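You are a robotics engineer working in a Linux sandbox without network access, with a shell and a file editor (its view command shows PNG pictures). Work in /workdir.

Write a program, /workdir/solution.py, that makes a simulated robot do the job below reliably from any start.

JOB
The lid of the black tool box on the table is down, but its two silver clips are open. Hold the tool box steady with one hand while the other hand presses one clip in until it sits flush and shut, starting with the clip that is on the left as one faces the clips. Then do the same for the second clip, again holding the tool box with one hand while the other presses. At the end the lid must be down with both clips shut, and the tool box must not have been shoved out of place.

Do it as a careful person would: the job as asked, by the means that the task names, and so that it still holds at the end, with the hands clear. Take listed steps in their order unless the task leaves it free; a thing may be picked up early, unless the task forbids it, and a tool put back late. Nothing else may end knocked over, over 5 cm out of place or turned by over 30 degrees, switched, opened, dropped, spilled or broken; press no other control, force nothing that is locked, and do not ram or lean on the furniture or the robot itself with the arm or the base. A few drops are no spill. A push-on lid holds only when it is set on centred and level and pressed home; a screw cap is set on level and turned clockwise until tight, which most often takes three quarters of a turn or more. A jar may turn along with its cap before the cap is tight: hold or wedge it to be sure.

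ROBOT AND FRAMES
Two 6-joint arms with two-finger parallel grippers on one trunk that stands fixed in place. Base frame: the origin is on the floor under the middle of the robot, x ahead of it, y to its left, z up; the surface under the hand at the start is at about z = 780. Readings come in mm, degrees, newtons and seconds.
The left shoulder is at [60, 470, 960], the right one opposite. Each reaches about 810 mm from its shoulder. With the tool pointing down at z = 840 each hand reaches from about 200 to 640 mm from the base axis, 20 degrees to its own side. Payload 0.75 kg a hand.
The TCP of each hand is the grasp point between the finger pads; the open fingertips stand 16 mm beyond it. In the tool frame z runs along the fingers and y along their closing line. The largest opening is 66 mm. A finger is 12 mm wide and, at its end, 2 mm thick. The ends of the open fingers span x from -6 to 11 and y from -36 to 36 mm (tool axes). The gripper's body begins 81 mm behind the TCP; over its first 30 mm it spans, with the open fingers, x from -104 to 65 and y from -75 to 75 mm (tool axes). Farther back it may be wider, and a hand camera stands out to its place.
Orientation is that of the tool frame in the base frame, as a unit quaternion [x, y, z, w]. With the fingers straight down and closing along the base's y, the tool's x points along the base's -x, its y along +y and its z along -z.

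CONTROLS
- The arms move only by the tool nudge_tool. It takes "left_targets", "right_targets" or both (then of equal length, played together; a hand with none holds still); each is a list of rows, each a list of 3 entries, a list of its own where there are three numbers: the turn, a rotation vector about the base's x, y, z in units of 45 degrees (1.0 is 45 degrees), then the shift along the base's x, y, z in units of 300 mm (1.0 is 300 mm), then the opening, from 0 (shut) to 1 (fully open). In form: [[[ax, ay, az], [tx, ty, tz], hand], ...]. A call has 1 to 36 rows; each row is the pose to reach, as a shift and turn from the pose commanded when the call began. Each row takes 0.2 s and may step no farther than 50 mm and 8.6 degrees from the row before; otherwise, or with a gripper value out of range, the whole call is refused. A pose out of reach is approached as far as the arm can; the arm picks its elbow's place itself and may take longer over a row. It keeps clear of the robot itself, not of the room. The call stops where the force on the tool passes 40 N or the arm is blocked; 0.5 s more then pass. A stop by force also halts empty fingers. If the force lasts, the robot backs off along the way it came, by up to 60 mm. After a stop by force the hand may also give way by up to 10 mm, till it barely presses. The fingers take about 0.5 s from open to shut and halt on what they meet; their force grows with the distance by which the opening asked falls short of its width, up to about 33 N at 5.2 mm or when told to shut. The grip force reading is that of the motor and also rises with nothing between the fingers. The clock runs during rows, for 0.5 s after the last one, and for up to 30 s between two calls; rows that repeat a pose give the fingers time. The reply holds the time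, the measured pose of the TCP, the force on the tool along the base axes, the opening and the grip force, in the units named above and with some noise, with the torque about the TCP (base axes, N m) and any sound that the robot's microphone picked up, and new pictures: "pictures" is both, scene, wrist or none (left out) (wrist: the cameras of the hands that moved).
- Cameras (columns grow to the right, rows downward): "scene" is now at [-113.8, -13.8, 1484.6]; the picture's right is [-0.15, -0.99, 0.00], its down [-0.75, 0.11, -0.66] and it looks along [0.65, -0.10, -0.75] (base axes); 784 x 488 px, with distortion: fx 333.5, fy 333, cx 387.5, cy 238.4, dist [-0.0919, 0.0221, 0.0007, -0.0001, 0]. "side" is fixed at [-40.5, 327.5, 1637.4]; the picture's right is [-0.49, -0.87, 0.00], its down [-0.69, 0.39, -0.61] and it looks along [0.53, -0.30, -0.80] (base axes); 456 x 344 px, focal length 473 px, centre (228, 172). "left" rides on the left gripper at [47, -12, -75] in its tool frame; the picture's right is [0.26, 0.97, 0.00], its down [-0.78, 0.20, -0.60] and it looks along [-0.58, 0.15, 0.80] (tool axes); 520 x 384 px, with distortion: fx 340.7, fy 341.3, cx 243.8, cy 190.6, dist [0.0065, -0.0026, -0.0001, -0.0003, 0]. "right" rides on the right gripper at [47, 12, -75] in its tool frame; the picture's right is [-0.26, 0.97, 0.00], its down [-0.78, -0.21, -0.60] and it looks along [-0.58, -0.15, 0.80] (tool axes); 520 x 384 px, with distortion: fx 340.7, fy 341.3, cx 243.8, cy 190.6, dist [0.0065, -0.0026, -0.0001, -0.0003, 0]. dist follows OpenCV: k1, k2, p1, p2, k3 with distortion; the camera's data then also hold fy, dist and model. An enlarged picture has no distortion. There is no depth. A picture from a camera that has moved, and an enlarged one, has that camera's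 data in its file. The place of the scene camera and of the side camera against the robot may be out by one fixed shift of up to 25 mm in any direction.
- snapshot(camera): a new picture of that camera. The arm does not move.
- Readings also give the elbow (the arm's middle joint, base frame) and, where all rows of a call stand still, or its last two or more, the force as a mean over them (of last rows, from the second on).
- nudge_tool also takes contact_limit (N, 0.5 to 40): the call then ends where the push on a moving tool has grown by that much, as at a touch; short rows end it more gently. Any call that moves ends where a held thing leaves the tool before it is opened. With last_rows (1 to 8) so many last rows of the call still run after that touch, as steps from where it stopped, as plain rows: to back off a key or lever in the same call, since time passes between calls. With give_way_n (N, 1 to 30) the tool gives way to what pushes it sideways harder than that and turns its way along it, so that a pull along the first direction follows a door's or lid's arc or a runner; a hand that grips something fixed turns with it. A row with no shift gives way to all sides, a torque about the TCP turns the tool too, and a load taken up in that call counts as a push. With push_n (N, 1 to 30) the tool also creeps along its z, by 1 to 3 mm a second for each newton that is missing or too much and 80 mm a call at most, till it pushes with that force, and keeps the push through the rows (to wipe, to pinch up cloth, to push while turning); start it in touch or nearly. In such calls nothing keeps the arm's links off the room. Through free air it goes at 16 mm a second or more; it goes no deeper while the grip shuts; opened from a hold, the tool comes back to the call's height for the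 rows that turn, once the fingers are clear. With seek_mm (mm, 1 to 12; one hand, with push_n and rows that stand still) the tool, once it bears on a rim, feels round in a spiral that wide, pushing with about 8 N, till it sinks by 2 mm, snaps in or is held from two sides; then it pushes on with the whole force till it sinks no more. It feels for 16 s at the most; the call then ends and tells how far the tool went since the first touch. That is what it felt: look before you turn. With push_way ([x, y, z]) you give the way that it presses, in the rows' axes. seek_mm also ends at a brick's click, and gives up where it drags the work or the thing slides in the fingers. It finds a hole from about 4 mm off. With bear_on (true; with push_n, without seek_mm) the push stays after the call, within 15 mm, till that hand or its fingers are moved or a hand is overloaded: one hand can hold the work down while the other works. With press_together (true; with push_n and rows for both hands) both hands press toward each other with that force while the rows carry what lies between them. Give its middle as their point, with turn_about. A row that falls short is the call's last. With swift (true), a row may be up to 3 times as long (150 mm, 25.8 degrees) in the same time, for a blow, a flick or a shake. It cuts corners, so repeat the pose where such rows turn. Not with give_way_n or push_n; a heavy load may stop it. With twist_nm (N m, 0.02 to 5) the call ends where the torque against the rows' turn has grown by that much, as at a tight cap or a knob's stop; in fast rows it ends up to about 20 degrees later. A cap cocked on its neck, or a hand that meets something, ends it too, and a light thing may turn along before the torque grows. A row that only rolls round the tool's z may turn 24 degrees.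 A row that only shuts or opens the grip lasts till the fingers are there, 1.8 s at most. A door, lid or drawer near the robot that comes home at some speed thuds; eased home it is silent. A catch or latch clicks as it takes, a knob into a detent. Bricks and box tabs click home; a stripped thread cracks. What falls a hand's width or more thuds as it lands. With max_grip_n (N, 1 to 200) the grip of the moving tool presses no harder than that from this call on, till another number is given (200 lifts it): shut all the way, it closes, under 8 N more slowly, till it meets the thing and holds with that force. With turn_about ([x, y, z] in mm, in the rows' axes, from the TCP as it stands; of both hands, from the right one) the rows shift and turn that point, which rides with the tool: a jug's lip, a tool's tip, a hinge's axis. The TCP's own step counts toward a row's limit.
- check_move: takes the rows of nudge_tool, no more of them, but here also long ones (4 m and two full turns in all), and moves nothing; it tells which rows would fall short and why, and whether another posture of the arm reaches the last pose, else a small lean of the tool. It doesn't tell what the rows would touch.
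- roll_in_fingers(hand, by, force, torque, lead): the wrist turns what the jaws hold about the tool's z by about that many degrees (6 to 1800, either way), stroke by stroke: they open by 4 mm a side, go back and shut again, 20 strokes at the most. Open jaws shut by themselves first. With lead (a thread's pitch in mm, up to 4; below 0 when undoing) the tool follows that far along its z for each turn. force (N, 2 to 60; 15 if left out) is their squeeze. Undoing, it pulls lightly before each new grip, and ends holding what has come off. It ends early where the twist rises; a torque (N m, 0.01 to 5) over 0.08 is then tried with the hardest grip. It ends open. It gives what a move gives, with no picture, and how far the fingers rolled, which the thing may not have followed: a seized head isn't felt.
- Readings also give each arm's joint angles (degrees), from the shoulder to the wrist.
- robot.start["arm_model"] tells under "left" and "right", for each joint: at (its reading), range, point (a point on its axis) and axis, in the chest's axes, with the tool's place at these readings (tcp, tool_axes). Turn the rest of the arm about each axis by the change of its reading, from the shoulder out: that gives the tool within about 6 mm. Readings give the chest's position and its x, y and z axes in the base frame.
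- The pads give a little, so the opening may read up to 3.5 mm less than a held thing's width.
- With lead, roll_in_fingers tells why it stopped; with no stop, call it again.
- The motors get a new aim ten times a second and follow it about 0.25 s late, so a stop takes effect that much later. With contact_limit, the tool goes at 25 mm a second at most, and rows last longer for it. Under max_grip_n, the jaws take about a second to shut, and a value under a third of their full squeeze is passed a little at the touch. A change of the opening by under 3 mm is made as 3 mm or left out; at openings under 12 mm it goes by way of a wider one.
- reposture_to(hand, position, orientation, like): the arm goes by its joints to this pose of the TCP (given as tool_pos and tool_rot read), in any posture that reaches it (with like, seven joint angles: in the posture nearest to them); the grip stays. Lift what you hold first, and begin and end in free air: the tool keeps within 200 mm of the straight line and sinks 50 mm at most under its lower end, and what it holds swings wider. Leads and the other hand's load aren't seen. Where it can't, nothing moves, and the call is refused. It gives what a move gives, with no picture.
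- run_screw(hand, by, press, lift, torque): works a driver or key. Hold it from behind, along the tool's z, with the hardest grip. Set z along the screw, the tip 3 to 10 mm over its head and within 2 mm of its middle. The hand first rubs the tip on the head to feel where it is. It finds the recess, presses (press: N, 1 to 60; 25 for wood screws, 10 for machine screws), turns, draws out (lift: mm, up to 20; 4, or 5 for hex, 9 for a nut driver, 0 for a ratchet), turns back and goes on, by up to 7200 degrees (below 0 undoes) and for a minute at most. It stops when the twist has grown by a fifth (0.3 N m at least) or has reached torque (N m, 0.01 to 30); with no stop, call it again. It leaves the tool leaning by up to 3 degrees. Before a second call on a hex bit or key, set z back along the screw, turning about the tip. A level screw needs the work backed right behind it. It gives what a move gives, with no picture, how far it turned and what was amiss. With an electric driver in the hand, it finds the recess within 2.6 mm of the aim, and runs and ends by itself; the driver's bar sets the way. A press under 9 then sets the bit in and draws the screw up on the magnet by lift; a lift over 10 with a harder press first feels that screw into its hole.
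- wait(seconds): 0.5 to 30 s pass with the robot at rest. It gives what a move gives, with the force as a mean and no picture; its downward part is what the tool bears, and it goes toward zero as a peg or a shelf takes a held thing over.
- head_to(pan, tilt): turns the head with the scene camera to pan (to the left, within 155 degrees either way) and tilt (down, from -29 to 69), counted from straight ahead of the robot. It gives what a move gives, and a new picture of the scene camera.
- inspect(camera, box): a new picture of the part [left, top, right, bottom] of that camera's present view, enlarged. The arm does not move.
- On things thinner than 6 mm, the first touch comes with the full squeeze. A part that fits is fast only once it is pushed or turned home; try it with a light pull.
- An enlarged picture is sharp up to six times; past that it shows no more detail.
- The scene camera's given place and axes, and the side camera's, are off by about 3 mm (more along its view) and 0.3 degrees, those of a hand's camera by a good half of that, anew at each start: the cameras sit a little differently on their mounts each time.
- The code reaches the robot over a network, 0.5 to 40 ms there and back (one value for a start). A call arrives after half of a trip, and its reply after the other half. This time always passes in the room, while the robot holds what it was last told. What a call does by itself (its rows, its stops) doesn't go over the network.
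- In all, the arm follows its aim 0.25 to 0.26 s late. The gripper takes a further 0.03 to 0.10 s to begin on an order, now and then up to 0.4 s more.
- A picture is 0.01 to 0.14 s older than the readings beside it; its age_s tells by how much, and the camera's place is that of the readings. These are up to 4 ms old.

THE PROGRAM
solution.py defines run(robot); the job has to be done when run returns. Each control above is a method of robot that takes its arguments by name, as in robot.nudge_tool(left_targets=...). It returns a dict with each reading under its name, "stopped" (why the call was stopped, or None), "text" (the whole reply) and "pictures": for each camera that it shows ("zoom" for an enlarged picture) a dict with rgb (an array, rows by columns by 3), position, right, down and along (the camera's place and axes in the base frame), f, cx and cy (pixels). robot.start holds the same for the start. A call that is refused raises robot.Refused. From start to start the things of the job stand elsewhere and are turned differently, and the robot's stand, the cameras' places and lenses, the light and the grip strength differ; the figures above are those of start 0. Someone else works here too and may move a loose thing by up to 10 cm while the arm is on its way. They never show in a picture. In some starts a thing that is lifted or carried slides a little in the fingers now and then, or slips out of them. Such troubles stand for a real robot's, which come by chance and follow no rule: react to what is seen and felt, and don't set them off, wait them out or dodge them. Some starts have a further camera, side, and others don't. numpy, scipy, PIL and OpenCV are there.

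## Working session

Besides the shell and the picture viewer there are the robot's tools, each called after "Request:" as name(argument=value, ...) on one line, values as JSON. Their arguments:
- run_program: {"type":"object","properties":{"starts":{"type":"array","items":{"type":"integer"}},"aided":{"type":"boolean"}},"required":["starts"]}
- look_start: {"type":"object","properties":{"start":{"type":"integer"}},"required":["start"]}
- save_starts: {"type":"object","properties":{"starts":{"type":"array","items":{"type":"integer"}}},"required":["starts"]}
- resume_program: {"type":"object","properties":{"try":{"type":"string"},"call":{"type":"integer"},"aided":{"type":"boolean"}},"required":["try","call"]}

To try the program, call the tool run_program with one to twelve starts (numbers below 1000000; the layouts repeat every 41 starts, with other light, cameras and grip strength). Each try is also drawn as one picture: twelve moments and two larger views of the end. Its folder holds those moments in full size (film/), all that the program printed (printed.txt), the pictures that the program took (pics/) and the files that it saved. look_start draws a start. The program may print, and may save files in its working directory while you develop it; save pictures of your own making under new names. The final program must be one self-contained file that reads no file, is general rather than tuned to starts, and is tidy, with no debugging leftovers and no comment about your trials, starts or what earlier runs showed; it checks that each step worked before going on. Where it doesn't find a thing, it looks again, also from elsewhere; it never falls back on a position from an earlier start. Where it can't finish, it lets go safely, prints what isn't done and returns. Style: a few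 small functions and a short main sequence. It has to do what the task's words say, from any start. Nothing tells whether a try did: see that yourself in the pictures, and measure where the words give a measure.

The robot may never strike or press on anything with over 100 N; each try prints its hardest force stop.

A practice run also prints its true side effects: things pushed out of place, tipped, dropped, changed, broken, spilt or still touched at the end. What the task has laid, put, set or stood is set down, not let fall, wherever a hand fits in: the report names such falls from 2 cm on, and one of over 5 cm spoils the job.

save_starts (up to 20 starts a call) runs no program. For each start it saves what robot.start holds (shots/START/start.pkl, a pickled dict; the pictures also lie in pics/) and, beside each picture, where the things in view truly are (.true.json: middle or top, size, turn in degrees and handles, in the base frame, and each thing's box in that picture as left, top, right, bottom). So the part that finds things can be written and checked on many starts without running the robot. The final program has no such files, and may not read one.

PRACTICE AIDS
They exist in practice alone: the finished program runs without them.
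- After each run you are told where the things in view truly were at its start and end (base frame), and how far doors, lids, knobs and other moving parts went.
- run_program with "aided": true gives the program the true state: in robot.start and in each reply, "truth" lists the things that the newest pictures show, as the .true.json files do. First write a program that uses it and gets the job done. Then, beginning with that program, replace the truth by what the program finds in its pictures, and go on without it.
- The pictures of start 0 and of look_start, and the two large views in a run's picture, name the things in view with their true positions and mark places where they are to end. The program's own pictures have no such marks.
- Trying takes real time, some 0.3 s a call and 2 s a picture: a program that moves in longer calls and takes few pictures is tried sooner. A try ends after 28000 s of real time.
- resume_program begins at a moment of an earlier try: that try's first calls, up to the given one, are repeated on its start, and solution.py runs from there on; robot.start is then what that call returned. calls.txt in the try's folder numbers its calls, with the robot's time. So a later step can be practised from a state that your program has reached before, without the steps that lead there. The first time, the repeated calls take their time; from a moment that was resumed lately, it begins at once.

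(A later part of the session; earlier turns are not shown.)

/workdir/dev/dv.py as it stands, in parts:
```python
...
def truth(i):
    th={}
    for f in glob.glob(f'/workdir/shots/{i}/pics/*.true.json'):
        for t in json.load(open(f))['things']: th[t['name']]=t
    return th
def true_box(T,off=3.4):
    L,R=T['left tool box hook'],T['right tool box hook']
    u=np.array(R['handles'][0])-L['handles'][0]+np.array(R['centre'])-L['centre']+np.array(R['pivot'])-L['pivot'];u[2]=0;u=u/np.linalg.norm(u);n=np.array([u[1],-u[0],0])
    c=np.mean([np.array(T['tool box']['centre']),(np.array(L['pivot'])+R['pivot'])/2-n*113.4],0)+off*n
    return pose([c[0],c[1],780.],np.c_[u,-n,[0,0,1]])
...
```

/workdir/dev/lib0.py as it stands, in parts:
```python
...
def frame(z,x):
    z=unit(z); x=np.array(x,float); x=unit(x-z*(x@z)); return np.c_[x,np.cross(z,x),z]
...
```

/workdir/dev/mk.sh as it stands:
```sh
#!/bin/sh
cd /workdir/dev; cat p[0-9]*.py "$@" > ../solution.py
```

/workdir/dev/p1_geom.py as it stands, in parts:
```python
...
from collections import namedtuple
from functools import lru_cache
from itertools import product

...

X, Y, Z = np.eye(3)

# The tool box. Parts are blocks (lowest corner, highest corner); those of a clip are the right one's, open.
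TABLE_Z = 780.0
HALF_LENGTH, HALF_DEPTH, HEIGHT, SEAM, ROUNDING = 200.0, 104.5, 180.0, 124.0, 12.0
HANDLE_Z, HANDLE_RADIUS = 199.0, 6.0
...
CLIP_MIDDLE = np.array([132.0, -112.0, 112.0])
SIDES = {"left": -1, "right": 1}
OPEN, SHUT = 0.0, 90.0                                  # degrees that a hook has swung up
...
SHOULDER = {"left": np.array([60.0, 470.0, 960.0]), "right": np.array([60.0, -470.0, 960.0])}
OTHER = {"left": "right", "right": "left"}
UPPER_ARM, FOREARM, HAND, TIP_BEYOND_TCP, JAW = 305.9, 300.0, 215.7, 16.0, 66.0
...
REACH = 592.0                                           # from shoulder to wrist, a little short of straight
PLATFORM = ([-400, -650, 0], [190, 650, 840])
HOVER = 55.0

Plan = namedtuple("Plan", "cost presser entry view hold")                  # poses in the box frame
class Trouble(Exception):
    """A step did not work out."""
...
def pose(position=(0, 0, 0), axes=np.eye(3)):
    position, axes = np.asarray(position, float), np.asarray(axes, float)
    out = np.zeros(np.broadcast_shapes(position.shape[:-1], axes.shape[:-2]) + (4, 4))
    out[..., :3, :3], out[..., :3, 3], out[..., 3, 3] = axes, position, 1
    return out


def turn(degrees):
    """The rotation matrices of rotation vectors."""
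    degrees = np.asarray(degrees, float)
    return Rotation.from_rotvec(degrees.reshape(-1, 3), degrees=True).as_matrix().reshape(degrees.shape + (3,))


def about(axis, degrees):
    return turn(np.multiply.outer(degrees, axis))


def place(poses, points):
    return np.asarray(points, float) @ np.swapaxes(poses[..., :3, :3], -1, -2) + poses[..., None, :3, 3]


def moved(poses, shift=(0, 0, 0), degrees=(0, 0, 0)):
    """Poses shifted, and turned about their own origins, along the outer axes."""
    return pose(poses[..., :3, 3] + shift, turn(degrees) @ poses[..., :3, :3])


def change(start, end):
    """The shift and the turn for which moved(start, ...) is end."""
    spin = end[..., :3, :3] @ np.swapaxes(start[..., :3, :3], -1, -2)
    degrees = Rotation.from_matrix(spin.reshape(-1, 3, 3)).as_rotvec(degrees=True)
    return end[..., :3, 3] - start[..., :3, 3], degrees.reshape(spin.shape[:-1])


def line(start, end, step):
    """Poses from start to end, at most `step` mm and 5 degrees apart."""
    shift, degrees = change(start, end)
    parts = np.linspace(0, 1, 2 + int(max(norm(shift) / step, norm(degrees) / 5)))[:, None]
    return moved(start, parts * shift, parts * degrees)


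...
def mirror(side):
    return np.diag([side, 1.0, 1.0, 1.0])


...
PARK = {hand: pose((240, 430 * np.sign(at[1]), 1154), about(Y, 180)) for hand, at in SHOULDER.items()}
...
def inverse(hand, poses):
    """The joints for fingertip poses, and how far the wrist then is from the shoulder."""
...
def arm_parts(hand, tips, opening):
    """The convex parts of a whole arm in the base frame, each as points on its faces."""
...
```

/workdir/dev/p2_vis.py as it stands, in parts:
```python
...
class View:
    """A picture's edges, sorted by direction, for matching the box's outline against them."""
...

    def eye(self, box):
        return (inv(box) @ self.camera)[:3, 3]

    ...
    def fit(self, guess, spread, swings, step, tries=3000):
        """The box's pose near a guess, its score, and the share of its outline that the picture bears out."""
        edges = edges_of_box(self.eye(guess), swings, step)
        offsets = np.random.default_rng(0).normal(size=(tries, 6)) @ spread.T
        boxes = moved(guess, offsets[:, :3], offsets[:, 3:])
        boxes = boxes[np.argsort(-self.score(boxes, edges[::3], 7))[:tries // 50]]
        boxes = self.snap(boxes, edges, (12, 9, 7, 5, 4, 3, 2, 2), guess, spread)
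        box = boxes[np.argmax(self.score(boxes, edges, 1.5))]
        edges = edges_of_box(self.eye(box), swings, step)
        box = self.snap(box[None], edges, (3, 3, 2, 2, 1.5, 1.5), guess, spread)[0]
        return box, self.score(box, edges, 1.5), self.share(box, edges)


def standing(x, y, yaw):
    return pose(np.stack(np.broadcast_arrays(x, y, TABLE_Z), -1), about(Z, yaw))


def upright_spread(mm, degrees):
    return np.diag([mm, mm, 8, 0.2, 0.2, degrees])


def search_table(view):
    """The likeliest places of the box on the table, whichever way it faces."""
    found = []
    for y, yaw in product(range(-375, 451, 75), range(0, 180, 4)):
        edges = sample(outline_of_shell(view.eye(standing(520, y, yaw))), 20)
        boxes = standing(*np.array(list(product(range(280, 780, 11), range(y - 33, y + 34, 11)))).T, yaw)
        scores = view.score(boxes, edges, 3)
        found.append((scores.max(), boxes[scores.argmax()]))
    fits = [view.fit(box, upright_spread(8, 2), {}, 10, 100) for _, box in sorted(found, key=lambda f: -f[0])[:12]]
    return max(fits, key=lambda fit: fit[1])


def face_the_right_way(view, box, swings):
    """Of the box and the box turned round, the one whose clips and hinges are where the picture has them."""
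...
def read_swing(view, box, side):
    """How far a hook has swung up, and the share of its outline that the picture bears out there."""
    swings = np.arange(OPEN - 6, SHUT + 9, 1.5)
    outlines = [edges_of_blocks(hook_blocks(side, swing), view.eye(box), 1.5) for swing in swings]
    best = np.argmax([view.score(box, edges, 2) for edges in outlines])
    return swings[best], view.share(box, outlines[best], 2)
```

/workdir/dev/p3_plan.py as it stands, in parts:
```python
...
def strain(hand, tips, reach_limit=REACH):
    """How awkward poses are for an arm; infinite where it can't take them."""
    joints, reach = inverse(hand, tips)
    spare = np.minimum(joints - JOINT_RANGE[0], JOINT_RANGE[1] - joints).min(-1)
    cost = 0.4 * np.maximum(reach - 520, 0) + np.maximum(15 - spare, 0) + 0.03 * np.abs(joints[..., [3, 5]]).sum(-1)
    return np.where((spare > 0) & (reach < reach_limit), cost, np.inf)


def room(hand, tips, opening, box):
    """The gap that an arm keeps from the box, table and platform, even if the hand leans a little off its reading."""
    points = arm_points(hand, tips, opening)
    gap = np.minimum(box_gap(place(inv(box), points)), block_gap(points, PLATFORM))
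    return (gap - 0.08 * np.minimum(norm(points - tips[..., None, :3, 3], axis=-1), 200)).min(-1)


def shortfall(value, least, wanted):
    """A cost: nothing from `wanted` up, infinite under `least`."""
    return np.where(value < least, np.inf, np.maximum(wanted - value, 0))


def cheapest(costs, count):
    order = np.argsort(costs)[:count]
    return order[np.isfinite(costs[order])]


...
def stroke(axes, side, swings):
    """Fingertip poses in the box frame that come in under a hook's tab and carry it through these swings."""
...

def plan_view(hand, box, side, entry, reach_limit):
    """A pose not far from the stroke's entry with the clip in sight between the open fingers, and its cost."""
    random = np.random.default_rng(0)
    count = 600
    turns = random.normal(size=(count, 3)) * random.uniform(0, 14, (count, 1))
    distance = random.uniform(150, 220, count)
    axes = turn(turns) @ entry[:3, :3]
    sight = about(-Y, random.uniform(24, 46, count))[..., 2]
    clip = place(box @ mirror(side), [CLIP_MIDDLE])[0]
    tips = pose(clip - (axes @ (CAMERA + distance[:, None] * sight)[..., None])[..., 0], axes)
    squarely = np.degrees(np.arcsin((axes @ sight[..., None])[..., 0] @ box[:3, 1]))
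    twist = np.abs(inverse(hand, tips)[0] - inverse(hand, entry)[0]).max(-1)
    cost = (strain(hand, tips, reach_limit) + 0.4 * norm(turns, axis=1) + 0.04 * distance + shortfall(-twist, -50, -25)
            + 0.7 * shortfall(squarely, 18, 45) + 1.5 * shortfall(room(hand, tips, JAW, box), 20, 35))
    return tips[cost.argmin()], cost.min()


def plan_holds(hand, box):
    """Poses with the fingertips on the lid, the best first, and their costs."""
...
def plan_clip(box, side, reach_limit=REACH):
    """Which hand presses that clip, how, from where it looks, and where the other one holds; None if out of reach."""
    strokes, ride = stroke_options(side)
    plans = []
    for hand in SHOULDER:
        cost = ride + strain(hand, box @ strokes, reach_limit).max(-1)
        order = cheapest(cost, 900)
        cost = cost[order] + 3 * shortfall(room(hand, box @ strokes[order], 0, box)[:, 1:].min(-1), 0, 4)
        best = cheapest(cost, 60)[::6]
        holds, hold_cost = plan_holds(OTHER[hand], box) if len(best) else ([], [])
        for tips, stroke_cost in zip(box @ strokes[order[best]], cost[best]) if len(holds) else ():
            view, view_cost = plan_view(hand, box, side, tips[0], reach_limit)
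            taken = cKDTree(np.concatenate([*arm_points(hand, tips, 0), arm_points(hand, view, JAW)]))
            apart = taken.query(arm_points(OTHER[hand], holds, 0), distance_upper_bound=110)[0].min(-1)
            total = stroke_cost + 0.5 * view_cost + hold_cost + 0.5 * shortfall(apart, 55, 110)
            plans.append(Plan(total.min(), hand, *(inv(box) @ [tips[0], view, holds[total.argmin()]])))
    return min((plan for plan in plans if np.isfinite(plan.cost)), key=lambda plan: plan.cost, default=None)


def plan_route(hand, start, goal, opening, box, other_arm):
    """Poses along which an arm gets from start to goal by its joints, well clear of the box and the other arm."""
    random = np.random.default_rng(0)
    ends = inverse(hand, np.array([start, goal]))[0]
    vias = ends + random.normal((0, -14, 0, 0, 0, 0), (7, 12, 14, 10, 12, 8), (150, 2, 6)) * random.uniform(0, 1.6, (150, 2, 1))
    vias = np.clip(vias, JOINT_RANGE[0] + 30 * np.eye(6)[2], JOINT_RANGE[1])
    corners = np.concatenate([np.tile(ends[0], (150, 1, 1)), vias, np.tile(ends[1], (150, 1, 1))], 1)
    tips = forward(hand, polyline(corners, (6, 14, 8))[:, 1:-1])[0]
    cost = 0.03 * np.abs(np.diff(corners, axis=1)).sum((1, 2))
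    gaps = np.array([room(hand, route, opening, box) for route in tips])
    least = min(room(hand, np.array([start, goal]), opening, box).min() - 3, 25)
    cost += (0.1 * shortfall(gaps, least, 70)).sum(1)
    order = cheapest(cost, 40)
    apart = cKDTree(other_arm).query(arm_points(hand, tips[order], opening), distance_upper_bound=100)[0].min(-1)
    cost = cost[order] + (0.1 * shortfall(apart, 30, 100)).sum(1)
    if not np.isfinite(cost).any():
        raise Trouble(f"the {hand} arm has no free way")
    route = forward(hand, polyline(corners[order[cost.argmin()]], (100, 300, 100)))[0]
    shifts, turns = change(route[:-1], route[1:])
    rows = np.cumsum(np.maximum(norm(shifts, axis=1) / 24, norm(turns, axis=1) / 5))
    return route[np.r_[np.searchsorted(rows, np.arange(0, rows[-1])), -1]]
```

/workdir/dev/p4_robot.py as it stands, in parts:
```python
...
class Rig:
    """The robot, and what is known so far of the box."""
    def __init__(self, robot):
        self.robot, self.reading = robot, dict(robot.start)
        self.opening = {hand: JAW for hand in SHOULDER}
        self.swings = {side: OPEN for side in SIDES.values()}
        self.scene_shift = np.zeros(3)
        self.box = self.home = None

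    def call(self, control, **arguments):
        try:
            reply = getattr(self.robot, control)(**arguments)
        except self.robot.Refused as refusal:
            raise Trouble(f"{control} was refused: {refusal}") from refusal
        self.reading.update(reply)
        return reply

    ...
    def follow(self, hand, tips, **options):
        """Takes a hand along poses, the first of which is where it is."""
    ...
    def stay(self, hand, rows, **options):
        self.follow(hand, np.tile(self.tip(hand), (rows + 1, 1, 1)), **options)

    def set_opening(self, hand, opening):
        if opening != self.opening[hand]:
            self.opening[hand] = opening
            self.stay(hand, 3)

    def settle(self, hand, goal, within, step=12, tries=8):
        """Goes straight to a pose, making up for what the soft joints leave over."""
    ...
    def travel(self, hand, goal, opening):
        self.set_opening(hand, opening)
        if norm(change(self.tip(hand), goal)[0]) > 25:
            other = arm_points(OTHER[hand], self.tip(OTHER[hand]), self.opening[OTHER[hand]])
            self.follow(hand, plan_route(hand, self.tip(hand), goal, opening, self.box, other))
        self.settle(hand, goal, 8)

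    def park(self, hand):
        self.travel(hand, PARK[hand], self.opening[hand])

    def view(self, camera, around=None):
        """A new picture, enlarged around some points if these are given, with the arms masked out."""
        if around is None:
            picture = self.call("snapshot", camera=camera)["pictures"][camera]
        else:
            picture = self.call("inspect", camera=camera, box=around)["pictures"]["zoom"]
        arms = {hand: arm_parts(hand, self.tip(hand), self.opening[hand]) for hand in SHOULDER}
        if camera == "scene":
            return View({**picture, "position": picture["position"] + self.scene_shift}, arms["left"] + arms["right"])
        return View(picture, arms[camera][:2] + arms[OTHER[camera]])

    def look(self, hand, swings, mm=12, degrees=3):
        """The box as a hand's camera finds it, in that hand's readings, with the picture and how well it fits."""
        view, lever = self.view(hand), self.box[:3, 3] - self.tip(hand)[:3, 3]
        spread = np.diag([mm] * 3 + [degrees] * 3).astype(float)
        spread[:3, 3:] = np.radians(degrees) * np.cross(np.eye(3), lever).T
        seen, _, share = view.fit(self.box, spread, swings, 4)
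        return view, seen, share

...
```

View /workdir/pics/m.png

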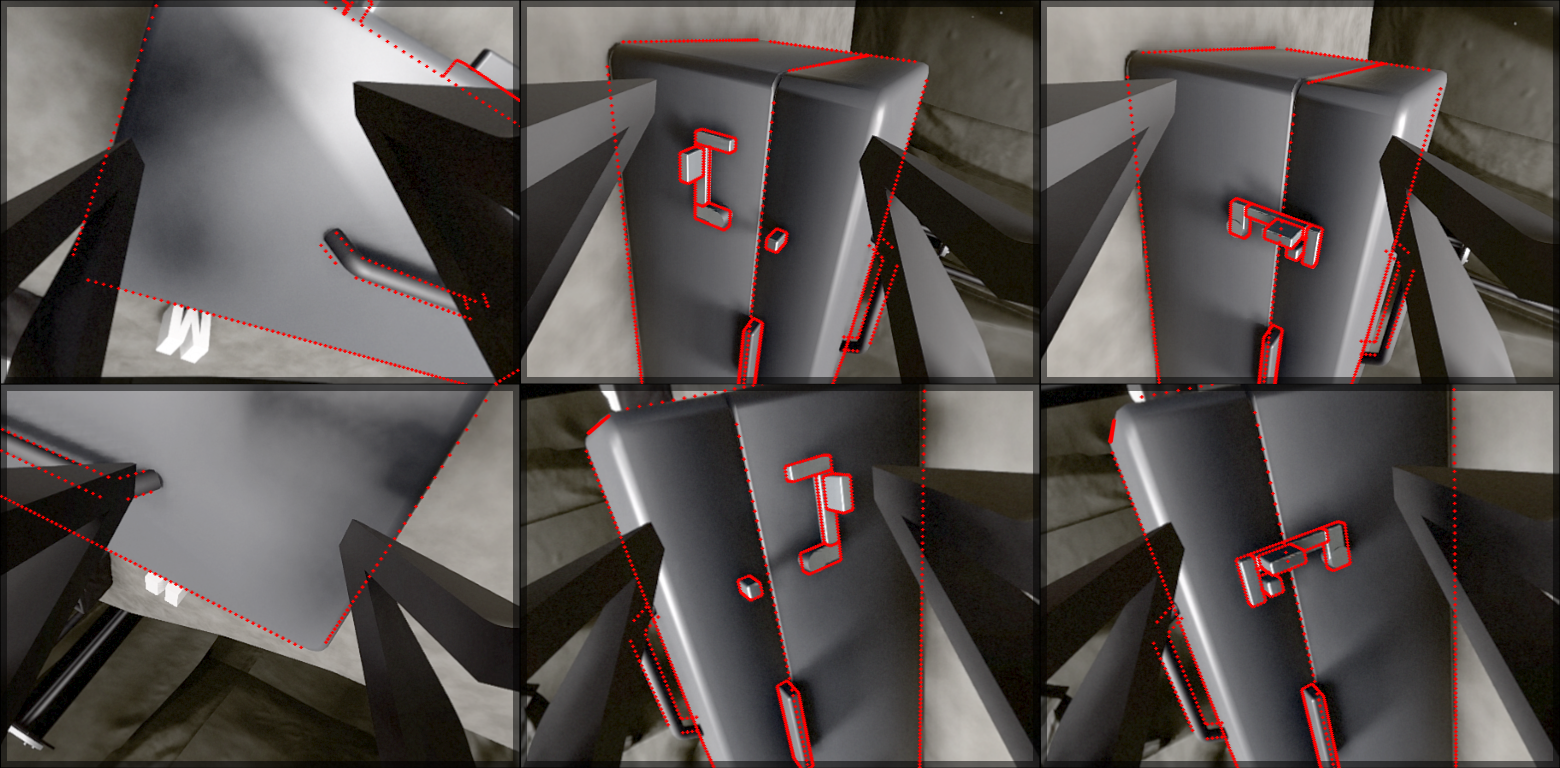

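View /workdir/runs/012_start19/film.png

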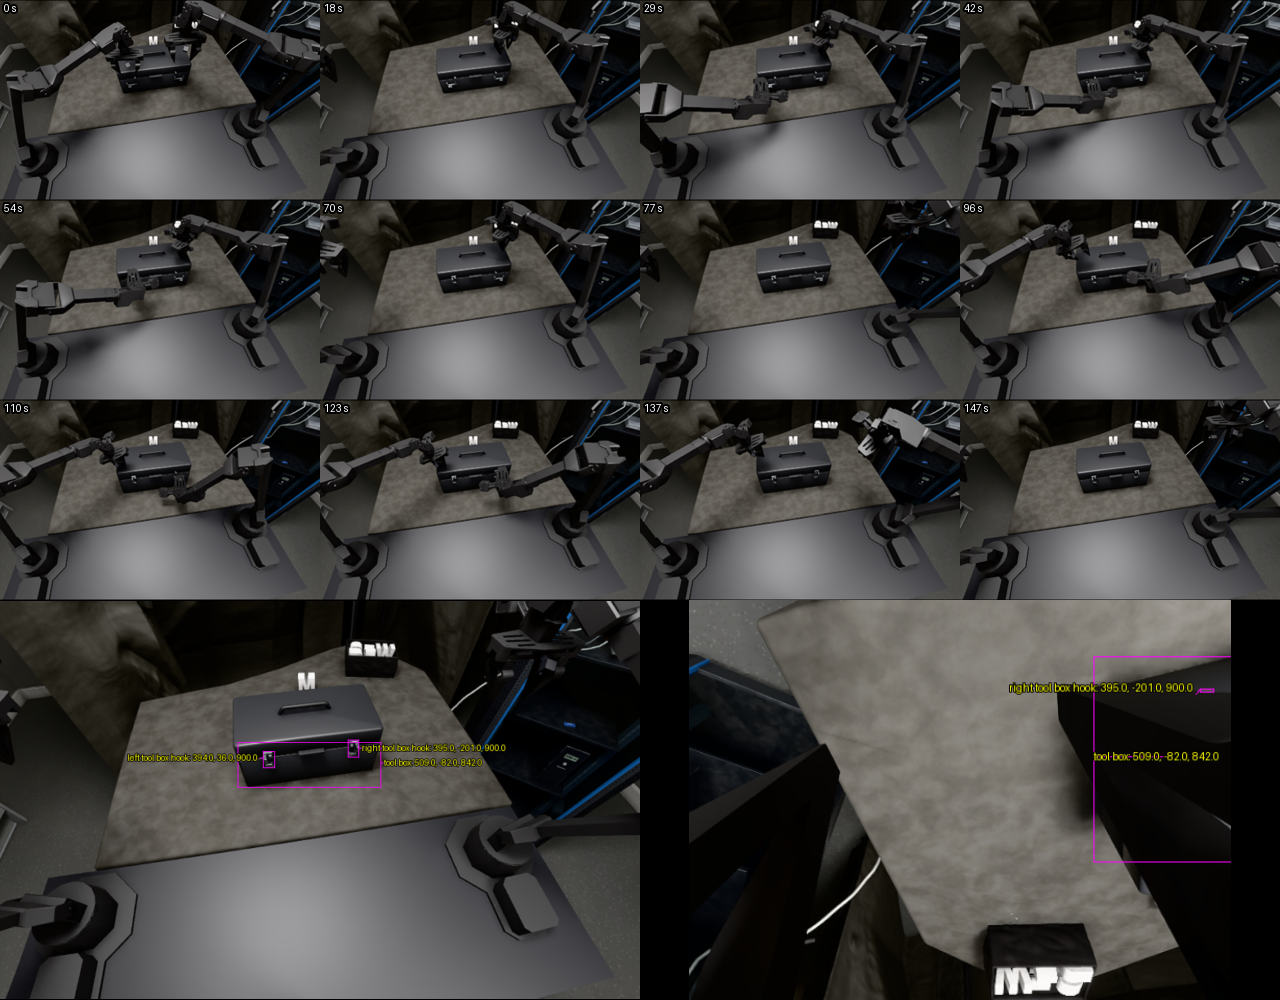

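```bash
cd /workdir/dev; python3 - <<'E'
s=open('p1_geom.py').read()
s=s.replace('X, Y, Z = np.eye(3)\n','X, Y, Z = np.eye(3)\nRANDOM = np.random.default_rng(0)\n')
open('p1_geom.py','w').write(s)
s=open('p2_vis.py').read()
s=s.replace("offsets = np.random.default_rng(0).normal(size=(tries, 6)) @ spread.T","offsets = RANDOM.normal(size=(tries, 6)) * RANDOM.uniform(0.1, 1.3, (tries, 1)) @ spread.T")
s=s.replace('''def upright_spread(mm, degrees):
    return np.diag([mm, mm, 8, 0.2, 0.2, degrees])''','''def upright_spread(mm, degrees, height=8):
    return np.diag([mm, mm, height, 0.2, 0.2, degrees])


def level(box):
    return standing(box[0, 3], box[1, 3], np.degrees(np.arctan2(box[1, 0], box[0, 0])))


def near(box, other, mm, degrees):
    shift, spin = change(box, other)
    return norm(shift) < mm and norm(spin) < degrees''')
s=s.replace('''    """The likeliest places of the box on the table, whichever way it faces."""''','''    """The best fit of the box anywhere on the table, whichever way it faces."""''')
s=s.replace('''    def eye(self, box):''','''    def window(self, box):
        """The part of the picture around the box: left, top, right, bottom."""
        pixels = self.pixels(place(inv(self.camera) @ box, list(product((-225, 225), (-145, 145), (0, 215)))))
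        return np.clip([pixels.min(0), pixels.max(0)], 0, self.free.shape[::-1]).astype(int).ravel().tolist()

    def eye(self, box):''')
open('p2_vis.py','w').write(s)
s=open('p3_plan.py').read()
s=s.replace("    random = np.random.default_rng(0)\n","").replace("random.","RANDOM.")
s=s.replace('''def plan_view(hand, box, side, entry, reach_limit):
    """A pose not far from the stroke's entry with the clip in sight between the open fingers, and its cost."""
''','''def plan_view(hand, box, spot, facing, work, reach_limit=REACH):
    """A pose much like `work` that has a spot on the box in sight between the open fingers, and its cost."""
''')
s=s.replace("axes = turn(turns) @ entry[:3, :3]","axes = turn(turns) @ work[:3, :3]")
s=s.replace('''    clip = place(box @ mirror(side), [CLIP_MIDDLE])[0]
    tips = pose(clip - (axes''','''    tips = pose(place(box, [spot])[0] - (axes''')
s=s.replace("[..., 0] @ box[:3, 1]))","[..., 0] @ box[:3, :3] @ -facing))")
s=s.replace("inverse(hand, entry)[0]","inverse(hand, work)[0]")
s=s.replace("plan_view(hand, box, side, tips[0], reach_limit)","plan_view(hand, box, CLIP_MIDDLE * (side, 1, 1), -Y, tips[0], reach_limit)")
s=s.replace("cost = ride + strain(hand, box @ strokes, reach_limit).max(-1)","cost = ride + strain(hand, box @ strokes, reach_limit).max(-1) + RANDOM.uniform(0, 3, len(ride))")
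a=s.index("def plan_route")
s=s[:a]+'''def off_platform(boxes):
    """How far the box's nearest corner is from the robot's platform."""
    corners = list(product((-HALF_LENGTH, HALF_LENGTH), (-HALF_DEPTH - 10, HALF_DEPTH), (0,)))
    return place(boxes, corners)[..., 0].min(-1) - PLATFORM[1][0]


def plan_grip(box, goal):
    """The hand, and its pose in the box frame, to take the box to a goal by its handle; None if there is none.

    The fingers lean along the handle, which gives them the purchase to turn it.
    """
    leans = np.array(list(product((-16, -8, 0, 8, 16), (-50, -43, -36, 36, 43, 50), (0, 180))))
    axes = about(X, leans[:, 0]) @ about(Y, 180 + leans[:, 1]) @ about(Z, leans[:, 2])
    grips = pose(HANDLE_Z * Z + axes[..., 2] * (HEIGHT + 4 - HANDLE_Z) / axes[:, 2:, 2], axes)
    ahead = moved(goal, degrees=TWIST * np.sign(change(box, goal)[1][2]) * Z)
    options = []
    for hand in SHOULDER:
        cost = strain(hand, line(box, ahead, 30)[:, None] @ grips, REACH - 5).max(0)
        cost = np.maximum(cost, strain(hand, box @ grips @ pose(-30 * Z)))
        cost += 0.6 * np.abs(leans[:, 0]) + np.abs(np.abs(leans[:, 1]) - 45) + RANDOM.uniform(0, 3, len(cost))
        cost += shortfall(room(hand, box @ grips @ pose(-35 * Z), GRIP_OPENING, box), 0, 5)
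        options += [(cost[i], hand, grips[i]) for i in cheapest(cost, 1)]
    return min(options, key=lambda option: option[0])[1:] if options else None


def plan_swivel(box, home, side):
    """The place nearest to its home where the box has that clip within reach."""
    shifts = [0 * X] + [mm * about(Z, way)[:, 0] for mm in (20, 40, 60, 80) for way in range(90, 271, 30)]
    options = [(max(abs(degrees) / 30, norm(shift) / 50) + abs(degrees) / 200 + norm(shift) / 200,
                moved(home, shift, degrees * Z)) for degrees in range(-54, 55, 3) for shift in shifts]
    for _, goal in sorted(options, key=lambda option: option[0]):
        if off_platform(line(box, goal, 20)).min() > min(off_platform(box) - 8, 15):
            if plan_clip(goal, side, REACH - 12) and plan_grip(box, goal) and plan_grip(goal, home):
                return goal
    raise Trouble("the clip is out of both hands' reach")


'''+s[a:]
open('p3_plan.py','w').write(s)
s=open('p1_geom.py').read()
s=s.replace("HOVER = 55.0\n","""
# The work.
HOVER = 55.0                                            # the holding hand over the lid, before it bears down
HOLD_FORCE, PRESS_FORCES = 10.0, (7.0, 11.0, 15.0)
GRIP_OPENING, TWIST, TURN_PER_MM = 34.0, 14.0, 0.25     # a box dragged by a twisting hand turns as it slides
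""")
open('p1_geom.py','w').write(s)
s=open('p4_robot.py').read()
a=s.index("    def view(self")
s=s[:a]+'''    def view(self, camera, window=None):
        """A new picture, or an enlarged part of one, with the arms masked out."""
        if window:
            picture = self.call("inspect", camera=camera, box=window)["pictures"]["zoom"]
        else:
            picture = self.call("snapshot", camera=camera)["pictures"][camera]
        arms = {hand: arm_parts(hand, self.tip(hand), self.opening[hand]) for hand in SHOULDER}
        if camera == "scene":
            return View({**picture, "position": picture["position"] + self.scene_shift}, arms["left"] + arms["right"])
        return View(picture, arms[camera][:2] + arms[OTHER[camera]])

    def locate(self):
        """Looks where the box is now."""
        view = self.view("scene")
        box, _, share = view.fit(self.box, upright_spread(45, 9, 1), {}, 8, 5000)
        if share < GOOD_FIT:
            box, _, share = search_table(view)
            box = box if box[:3, 0] @ self.box[:3, 0] > 0 else moved(box, degrees=180 * Z)
        if share < GOOD_FIT:
            raise Trouble("the box is not in sight")
        self.box = level(box)

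    def disturbed(self):
        """Whether someone else has moved the box since the last look; if so, it now belongs where they put it."""
        before = self.box
        self.locate()
        if near(before, self.box, 12, 4):
            return False
        self.home = self.box @ inv(before) @ self.home
        return True

    def fit_by_hand(self, hand, view):
        """The box as a hand's camera finds it, in that hand's readings, which lean by some degrees about its tip."""
        spread = np.diag([12, 12, 10, 3.5, 3.5, 3.5])
        spread[:3, 3:] = np.radians(3.5) * np.cross(np.eye(3), self.box[:3, 3] - self.tip(hand)[:3, 3]).T
        seen, _, share = view.fit(self.box, spread, self.swings, 4, 5000)
        if share < GOOD_FIT:
            raise Trouble(f"the {hand} camera does not find the box")
        return seen

    def aim(self, hand, seen, tips):
        """What a hand that has just seen the box must read to have these poses in the box frame."""
        tip = self.tip(hand)
        true = self.box @ inv(seen) @ tip
        return moved(self.box, tip[:3, 3] - true[:3, 3]) @ tips @ pose(axes=true[:3, :3].T @ tip[:3, :3])
'''
open('p4_robot.py','w').write(s)
s=open('p1_geom.py').read()
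s=s.replace("HOVER = 55.0 ","GOOD_FIT = 0.36                                         # share of an outline that a picture must bear out\nHOVER = 55.0 ")
open('p1_geom.py','w').write(s)
E
cat > p5_job.py <<'E'

# ---------------------------------------------------------------- the job

def find_box(rig):
    """Finds the box and its front with the scene camera, turning the head if need be."""
    for pan, tilt in ((0, 48), (20, 45), (-20, 45), (0, 58)):
        rig.call("head_to", pan=pan, tilt=tilt)
        view = rig.view("scene")
        box, _, share = search_table(view)
        if share > GOOD_FIT:
            rig.scene_shift[2] += TABLE_Z - box[2, 3]
            rig.box = rig.home = level(face_the_right_way(rig.view("scene", view.window(box)), level(box), rig.swings))
            return rig.locate()
    raise Trouble("the box is not in sight")


def align_scene_camera(rig):
    """Has a hand look down on the box to learn how far off the scene camera's stated place is."""
    holds = [(cost + RANDOM.uniform(0, 10), hand, tip) for hand in SHOULDER for tip, cost in zip(*plan_holds(hand, rig.box))]
    if not holds:
        raise Trouble("the box is out of reach")
    _, hand, hold = min(holds, key=lambda hold: hold[0])
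    rig.travel(hand, moved(hold, HOVER * Z), JAW)
    if rig.disturbed():
        raise Trouble("the box has been moved")
    error = (rig.aim(hand, rig.fit_by_hand(hand, rig.view(hand)), np.eye(4)) - rig.box)[:3, 3] * (1, 1, 0)
    rig.scene_shift += error
    rig.box, rig.home = moved(rig.box, error), moved(rig.home, error)
    rig.park(hand)


def take_handle(rig, hand, grip):
    view, cost = plan_view(hand, rig.box, HANDLE_Z * Z, Z, rig.box @ grip)
    if not np.isfinite(cost):
        raise Trouble("the handle can't be seen from close by")
    rig.travel(hand, view, JAW)
    if rig.disturbed():
        raise Trouble("the box has been moved")
    goal = rig.aim(hand, rig.fit_by_hand(hand, rig.view(hand)), grip)
    rig.set_opening(hand, GRIP_OPENING)
    rig.settle(hand, goal @ pose(-35 * Z), 3)
    rig.settle(hand, moved(goal, 5 * Z), 3)
    rig.stay(hand, 6, push_n=3, push_way=DOWN)
    rig.set_opening(hand, 0)
    if not 6 < rig.reading[f"{hand}_grip_width"] < 20:
        raise Trouble("the fingers missed the handle")


def drag(rig, hand, goal):
    """Takes the hand that has the handle across to a pose, bearing down lightly so that the lid stays shut."""
    for _ in range(4):
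        tip = rig.tip(hand)
        goal = moved(goal, (tip - goal)[2, 3] * Z)
        if near(tip, goal, 2.5, 3):
            return
        rig.follow(hand, line(tip, goal, 7), push_n=3, push_way=DOWN)


def slide_box(rig, goal):
    """Slides the box to a goal by its handle. It turns only while it slides, so it is worked to and fro."""
    plan = plan_grip(rig.box, goal)
    if not plan:
        raise Trouble("the handle is out of reach")
    hand, grip = plan
    take_handle(rig, hand, grip)
    rig.locate()
    held = inv(rig.box) @ rig.tip(hand)
    for _ in range(24):
        if near(rig.box, goal, 4, 1.5):
            break
        shift, degrees = change(rig.box, goal)
        if norm(shift) < 10 and abs(degrees[2]) > 1.5:
            swing = np.clip(abs(degrees[2]) / TURN_PER_MM / 2, 10, 28)
            asides = moved(goal, np.outer((-swing, swing), rig.box[:3, 1]))
            cost = (norm(change(asides, rig.home)[0], axis=1) + 5 * np.maximum(15 - off_platform(asides), 0)
                    + 3 * np.maximum(inverse(hand, asides @ held)[1] - REACH + 15, 0))
            shift = change(rig.box, asides[cost.argmin()])[0]
        shift *= min(1, 45 / norm(shift))
        gain = min(abs(degrees[2]), TURN_PER_MM * norm(shift))
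        twist = np.sign(degrees[2]) * min(TWIST, 5 + 3 * abs(degrees[2]))
        start = rig.box @ held
        start[:3, 3] = rig.tip(hand)[:3, 3]
        drag(rig, hand, moved(start, degrees=twist * Z))
        drag(rig, hand, moved(start, shift, (twist + 0.6 * gain * np.sign(degrees[2])) * Z))
        rig.locate()
    drag(rig, hand, pose(rig.tip(hand)[:3, 3], (rig.box @ held)[:3, :3]))
    withdraw(rig)
    rig.locate()


def hold_box(rig, hand, hold):
    """Bears down on the lid with the shut fingers and stays there."""
    rig.settle(hand, moved(rig.box @ hold, 18 * Z), 4)
    rig.stay(hand, 12, push_n=HOLD_FORCE, push_way=DOWN, bear_on=True)
    if not rig.reading.get(f"{hand}_still pressing with") or not near(rig.tip(hand), rig.box @ hold, 25, 10):
        raise Trouble("the holding hand is not on the lid")


def check_clip(rig, hand, side):
    """Reads a hook's swing with a hand's camera; gives the box as that hand sees it."""
    view = rig.view(hand)
    for _ in range(2):
        seen = rig.fit_by_hand(hand, view)
        rig.swings[side], share = read_swing(view, seen, side)
    if share < CLIP_FIT:
        rig.swings[side] = OPEN
        raise Trouble("the clip is not in sight")
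    return seen


def press(rig, plan, side, seen, force):
    """Comes in under the hook's tab, carries the hook up and over, presses it home and goes back to look."""
    hand, front = plan.presser, -rig.box[:3, 1]
    swings = np.linspace(min(rig.swings[side], SHUT - 15), SHUT - 6, 9)
    outside, *path = rig.aim(hand, seen, stroke(plan.entry[:3, :3], side, swings))
    lookout = rig.tip(hand)
    rig.set_opening(hand, 0)
    rig.settle(hand, moved(outside, 8 * Z + 8 * front), 5)
    for tip in (outside, moved(outside, -12 * front), *path):
        rig.settle(hand, tip, 2.8, tries=6)
    rig.stay(hand, 10, push_n=force, push_way=(-side * rig.box[:3, 0]).tolist())
    rig.swings[side] = SHUT
    rig.settle(hand, moved(rig.tip(hand), 8 * side * rig.box[:3, 0] + 8 * front), 4)
    rig.settle(hand, moved(rig.tip(hand), 20 * front), 5)
    rig.settle(hand, lookout, 6)
    rig.set_opening(hand, JAW)


def shut_clip(rig, side):
    rig.disturbed()
    plan = plan_clip(rig.box, side)
    if not plan:
        slide_box(rig, plan_swivel(rig.box, rig.home, side))
        plan = plan_clip(rig.box, side)
    if not plan:
        raise Trouble("the clip is out of reach")
    holder = OTHER[plan.presser]
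    rig.travel(holder, moved(rig.box @ plan.hold, HOVER * Z), 0)
    if rig.disturbed():
        raise Trouble("the box has been moved")
    hold_box(rig, holder, plan.hold)
    rig.travel(plan.presser, rig.box @ plan.view, JAW)
    if rig.disturbed():
        raise Trouble("the box has been moved")
    seen = check_clip(rig, plan.presser, side)
    for force in PRESS_FORCES:
        press(rig, plan, side, seen, force)
        seen = check_clip(rig, plan.presser, side)
        if rig.swings[side] > SHUT - 3.5:
            withdraw(rig)
            return rig.locate()
    raise Trouble("the clip does not go home")


def put_box_back(rig):
    if rig.home is not None:
        rig.disturbed()
        if not near(rig.box, rig.home, 8, 3):
            slide_box(rig, rig.home)
        if not near(rig.box, rig.home, 8, 3):
            raise Trouble("the box is not back in its place")


def withdraw(rig):
    """Lets go, backs each hand off along its fingers if it is near the box, and parks both."""
    for hand in sorted(SHOULDER, key=lambda hand: rig.tip(hand)[2, 3]):
        if rig.opening[hand] == 0 and rig.reading[f"{hand}_grip_width"] > 5:
            rig.set_opening(hand, GRIP_OPENING)
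        if rig.box is not None and room(hand, rig.tip(hand), rig.opening[hand], rig.box) < 15:
            rig.settle(hand, rig.tip(hand) @ pose(-40 * Z), 10)
        rig.park(hand)


def persist(rig, what, step, *arguments):
    """Tries a step till it has worked, with the hands clear between tries."""
    for _ in range(5):
        try:
            step(rig, *arguments)
            return True
        except Trouble as trouble:
            print(f"{what}: {trouble}")
        with suppress(Trouble):
            withdraw(rig)
    return False


def run(robot):
    rig = Rig(robot)
    steps = [("parking the arms", withdraw), ("finding the box", find_box), ("looking at the box", align_scene_camera)]
    steps += [(f"shutting the {name} clip", shut_clip, side) for name, side in SIDES.items()]
    left_over = [step[0] for step in dropwhile(lambda step: persist(rig, *step), steps)]
    if not persist(rig, "putting the box back", put_box_back):
        left_over.append("putting the box back")
    print("Not done: " + ", ".join(left_over) if left_over else "Both clips are shut and the box is in its place.")
E
python3 - <<'E'
s=open('/workdir/dev/p1_geom.py').read()
s=s.replace("from functools import lru_cache\nfrom itertools import product","from contextlib import suppress\nfrom functools import lru_cache\nfrom itertools import dropwhile, product")
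s=s.replace("X, Y, Z = np.eye(3)\n","X, Y, Z = np.eye(3)\nDOWN = [0, 0, -1]\n")
s=s.replace("GOOD_FIT = 0.36                                         #","GOOD_FIT, CLIP_FIT = 0.36, 0.3                          #")
open('/workdir/dev/p1_geom.py','w').write(s)
s=open('/workdir/dev/p4_robot.py').read()
s=s.replace('''        self.travel(hand, PARK[hand], self.opening[hand])
''','''        if self.box is not None:
            return self.travel(hand, PARK[hand], self.opening[hand])
        shift = change(self.tip(hand), PARK[hand])[0]
        self.settle(hand, moved(self.tip(hand), shift * (0.2, 0.2, 0.45)), 10, 24)
        self.settle(hand, PARK[hand], 10, 24)
''')
s=s.replace('''        self.reading.update(reply)
''','''        self.reading = reply if "left_tool_pos" in reply else self.reading
''')
s=s.replace("self.robot, self.reading = robot, dict(robot.start)","self.robot, self.reading = robot, robot.start")
open('/workdir/dev/p4_robot.py','w').write(s)
E
python3 - <<'E'
import pickle
box,LOG=pickle.load(open('/workdir/runs/012_start19/log.pkl','rb'))
seen=set()
for c,a,r,op,sw in LOG:
    k=(c,tuple(sorted(r)))
    if k not in seen: seen.add(k); print(c,list(a),[x for x in r if 'joint' not in x])
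E
cat > z_log.py <<'E'


# ---- dev logging (not part of the final program)
import pickle, time, sys
np.set_printoptions(precision=1,suppress=True,linewidth=170)
_LOG=[]; _T={}
def _tell(r):
    for t in r.get('truth',[]):
        if 'tool box' in t['name']: _T[t['name'][:1]+t['name'][-1:]]=t.get('now') if 'now' in t else (*t['centre'][:2],t['yaw'])
    return list(_T.values())
def _b(b): return None if b is None else np.r_[b[:2,3],np.degrees(np.arctan2(b[1,0],b[0,0]))]
_call=Rig.call
def _c(self,c,**a):
    r=_call(self,c,**a); _tell(r)
    if c in('snapshot','inspect') or c=='nudge_tool': _LOG.append((c,a,dict(r),dict(self.opening),dict(self.swings),self.box,self.scene_shift.copy(),dict(self.reading,pictures=None)))
    self.n=getattr(self,'n',0)+1
    if r.get('stopped'): print('  STOP',self.n,r['stopped'][:120])
    return r
Rig.call=_c
_fit=View.fit; _S=[0]
def _f(self,*a,**k):
    r=_fit(self,*a,**k); _S[0]=r[2]; return r
View.fit=_f
def _wrap(owner,name,say):
    f=getattr(owner,name)
    def g(*a,**k):
        r=f(*a,**k); print(name[:6],say(r,*a)); return r
    setattr(owner,name,g)
class _G:
    def __getattr__(s,k): return globals()[k]
    def __setattr__(s,k,v): globals()[k]=v
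_wrap(Rig,'locate',lambda r,rig:f'#{rig.n} {_b(rig.box)} {_S[0]:.2f} {_tell({})}')
_wrap(Rig,'fit_by_hand',lambda r,rig,h,v:f'#{rig.n} {h} {_S[0]:.2f} {change(rig.box,rig.aim(h,r,np.eye(4)))[0]} {change(rig.box,r)[1]}')
_wrap(_G(),'read_swing',lambda r,*a:f'{r[0]} {r[1]:.2f} {_tell({})}')
_wrap(_G(),'plan_swivel',lambda r,b,h,s:f'{_b(r)} {_b(r)-_b(h)}')
_wrap(_G(),'hold_box',lambda r,rig,h,p:f'{h} {p[:2,3]} {change(rig.box@p,rig.tip(h))[0]}')
_wrap(_G(),'take_handle',lambda r,rig,h,p:f'{h} {p[:3,2]*10} {change(rig.box@p,rig.tip(h))[0]} {rig.reading[h+"_grip_width"]}')
_wrap(_G(),'press',lambda r,rig,p,*a:f'{p.presser} c{p.cost:.0f} z{p.entry[:3,2]*10} x{p.entry[:3,0]*10} r{inverse(p.presser,rig.box@p.entry)[1]:.0f}')
_run=run
def run(robot):
    try: _run(robot)
    finally:
        pickle.dump(_LOG,open('log.pkl','wb'))
        open('full.txt','w').write('')
        print('\n'+' '*0)
E
./mk.sh z_log.py; cat > t9.py <<'E'
from dv import *
for i,sg in ((3,-1),(8,1),(9,-1),(10,1),(11,1),(14,1),(23,-1),(26,1),(27,1),(30,-1)):
    B=true_box(truth(i)); t=time.time()
    try:
        g=plan_swivel(B,B,sg); d,w=change(B,g); a=plan_grip(B,g); b=plan_grip(g,B)
        print(i,d,w[2].round(),off_platform(B).round(),off_platform(g).round(),a[0],a[1][:3,2]*10,b[0],b[1][:3,2]*10,plan_view(a[0],B,HANDLE_Z*Z,Z,B@a[1])[1].round(),plan_view(b[0],g,HANDLE_Z*Z,Z,g@b[1])[1].round(),'other clip',bool(plan_clip(g,-sg)),round(time.time()-t),flush=True)
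    except Trouble as e: print(i,e)
E
python3 t9.py
```

```text
nudge_tool ['left_targets'] ['stopped', 'text', 'time_s', 'left_tool_pos', 'left_tool_rot', 'left_wrist_force', 'left_moment', 'left_grip_width', 'left_grip_force', 'left_elbow', 'right_tool_pos', 'right_tool_rot', 'right_wrist_force', 'right_moment', 'right_grip_width', 'right_grip_force', 'right_elbow', 'chest position', 'chest axes', 'head pan, tilt', 'truth', 'pictures']
nudge_tool ['right_targets'] ['stopped', 'text', 'time_s', 'left_tool_pos', 'left_tool_rot', 'left_wrist_force', 'left_moment', 'left_grip_width', 'left_grip_force', 'left_elbow', 'right_tool_pos', 'right_tool_rot', 'right_wrist_force', 'right_moment', 'right_grip_width', 'right_grip_force', 'right_elbow', 'chest position', 'chest axes', 'head pan, tilt', 'truth', 'pictures']
snapshot ['camera'] ['stopped', 'text', 'taken', 'truth', 'pictures']
nudge_tool ['right_targets'] ['stopped', 'text', 'time_s', 'left_tool_pos', 'left_tool_rot', 'left_wrist_force', 'left_mean force', 'left_moment', 'left_grip_width', 'left_grip_force', 'left_elbow', 'right_tool_pos', 'right_tool_rot', 'right_wrist_force', 'right_mean force', 'right_moment', 'right_grip_width', 'right_grip_force', 'right_elbow', 'chest position', 'chest axes', 'head pan, tilt', 'truth', 'pictures']
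nudge_tool ['right_targets', 'push_n', 'push_way', 'bear_on'] ['stopped', 'text', 'time_s', 'left_tool_pos', 'left_tool_rot', 'left_wrist_force', 'left_mean force', 'left_moment', 'left_grip_width', 'left_grip_force', 'left_elbow', 'right_tool_pos', 'right_tool_rot', 'right_wrist_force', 'right_mean force', 'right_still pressing with', 'right_moment', 'right_grip_width', 'right_grip_force', 'right_elbow', 'chest position', 'chest axes', 'head pan, tilt', 'truth', 'pictures']
nudge_tool ['left_targets'] ['stopped', 'text', 'time_s', 'left_tool_pos', 'left_tool_rot', 'left_wrist_force', 'left_mean force', 'left_moment', 'left_grip_width', 'left_grip_force', 'left_elbow', 'right_tool_pos', 'right_tool_rot', 'right_wrist_force', 'right_mean force', 'right_still pressing with', 'right_moment', 'right_grip_width', 'right_grip_force', 'right_elbow', 'chest position', 'chest axes', 'head pan, tilt', 'truth', 'pictures']
nudge_tool ['left_targets'] ['stopped', 'text', 'time_s', 'left_tool_pos', 'left_tool_rot', 'left_wrist_force', 'left_moment', 'left_grip_width', 'left_grip_force', 'left_elbow', 'right_tool_pos', 'right_tool_rot', 'right_wrist_force', 'right_still pressing with', 'right_moment', 'right_grip_width', 'right_grip_force', 'right_elbow', 'chest position', 'chest axes', 'head pan, tilt', 'truth', 'pictures']
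nudge_tool ['left_targets'] ['stopped', 'text', 'time_s', 'left_tool_pos', 'left_tool_rot', 'left_wrist_force', 'left_mean force', 'left_moment', 'left_grip_width', 'left_grip_force', 'left_elbow', 'right_tool_pos', 'right_tool_rot', 'right_wrist_force', 'right_mean force', 'right_moment', 'right_grip_width', 'right_grip_force', 'right_elbow', 'chest position', 'chest axes', 'head pan, tilt', 'truth', 'pictures']
nudge_tool ['left_targets', 'push_n', 'push_way', 'bear_on'] ['stopped', 'text', 'time_s', 'left_tool_pos', 'left_tool_rot', 'left_wrist_force', 'left_mean force', 'left_still pressing with', 'left_moment', 'left_grip_width', 'left_grip_force', 'left_elbow', 'right_tool_pos', 'right_tool_rot', 'right_wrist_force', 'right_mean force', 'right_moment', 'right_grip_width', 'right_grip_force', 'right_elbow', 'chest position', 'chest axes', 'head pan, tilt', 'truth', 'pictures']
nudge_tool ['right_targets'] ['stopped', 'text', 'time_s', 'left_tool_pos', 'left_tool_rot', 'left_wrist_force', 'left_mean force', 'left_still pressing with', 'left_moment', 'left_grip_width', 'left_grip_force', 'left_elbow', 'right_tool_pos', 'right_tool_rot', 'right_wrist_force', 'right_mean force', 'right_moment', 'right_grip_width', 'right_grip_force', 'right_elbow', 'chest position', 'chest axes', 'head pan, tilt', 'truth', 'pictures']
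nudge_tool ['right_targets'] ['stopped', 'text', 'time_s', 'left_tool_pos', 'left_tool_rot', 'left_wrist_force', 'left_still pressing with', 'left_moment', 'left_grip_width', 'left_grip_force', 'left_elbow', 'right_tool_pos', 'right_tool_rot', 'right_wrist_force', 'right_moment', 'right_grip_width', 'right_grip_force', 'right_elbow', 'chest position', 'chest axes', 'head pan, tilt', 'truth', 'pictures']
3 [-17.3  10.    0. ] -24.0 110.0 118.0 right [ 6.8 -1.  -7.2] left [-6.8 -2.  -7. ] 25.0 27.0 other clip False 3
8 [-17.3  10.    0. ] 18.0 60.0 99.0 left [-6.8  0.  -7.3] left [-6.8  0.  -7.3] 21.0 20.0 other clip False 2
9 [-40.   0.   0.] -33.0 130.0 130.0 right [ 6.8 -1.  -7.2] right [ 6.8 -2.  -7. ] 14.0 10.0 other clip False 3
10 [-30. -52.   0.] -33.0 33.0 15.0 left [ 6.8  2.  -7. ] left [ 6.8  0.  -7.3] 23.0 25.0 other clip True 5
11 [-10.   17.3   0. ] 21.0 34.0 86.0 left [-6.8  0.  -7.3] right [ 6.8  0.  -7.3] 25.0 22.0 other clip False 2
14 [-34.6  20.    0. ] 27.0 110.0 109.0 left [-6.8 -1.  -7.2] right [ 6.8 -2.  -7. ] 16.0 25.0 other clip False 3
23 [ 0. 20.  0.] 15.0 17.0 16.0 left [-6.8  2.  -7. ] left [-6.8  0.  -7.3] 22.0 24.0 other clip True 2
26 [-34.6 -20.    0. ] -36.0 77.0 52.0 left [ 5.9  0.  -8.1] left [ 6.8  0.  -7.3] 18.0 21.0 other clip True 4
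27 [-10.   17.3   0. ] 24.0 64.0 94.0 right [ 7.7  0.  -6.4] right [ 6.8  0.  -7.3] 27.0 26.0 other clip False 3
30 [0. 0. 0.] 12.0 44.0 42.0 left [-5.9  0.  -8.1] left [-6.8  0.  -7.3] 17.0 24.0 other clip True 2
```

```bash
cd /workdir/dev; python3 - <<'E'
s=open('p5_job.py').read()
s=s.replace('''            rig.settle(hand, rig.tip(hand) @ pose(-40 * Z), 10)
''','''            with suppress(Trouble):
                rig.settle(hand, rig.tip(hand) @ pose(-40 * Z), 10, tries=2)
''')
open('p5_job.py','w').write(s)
E
./mk.sh z_log.py
```

```text
(no output)
```

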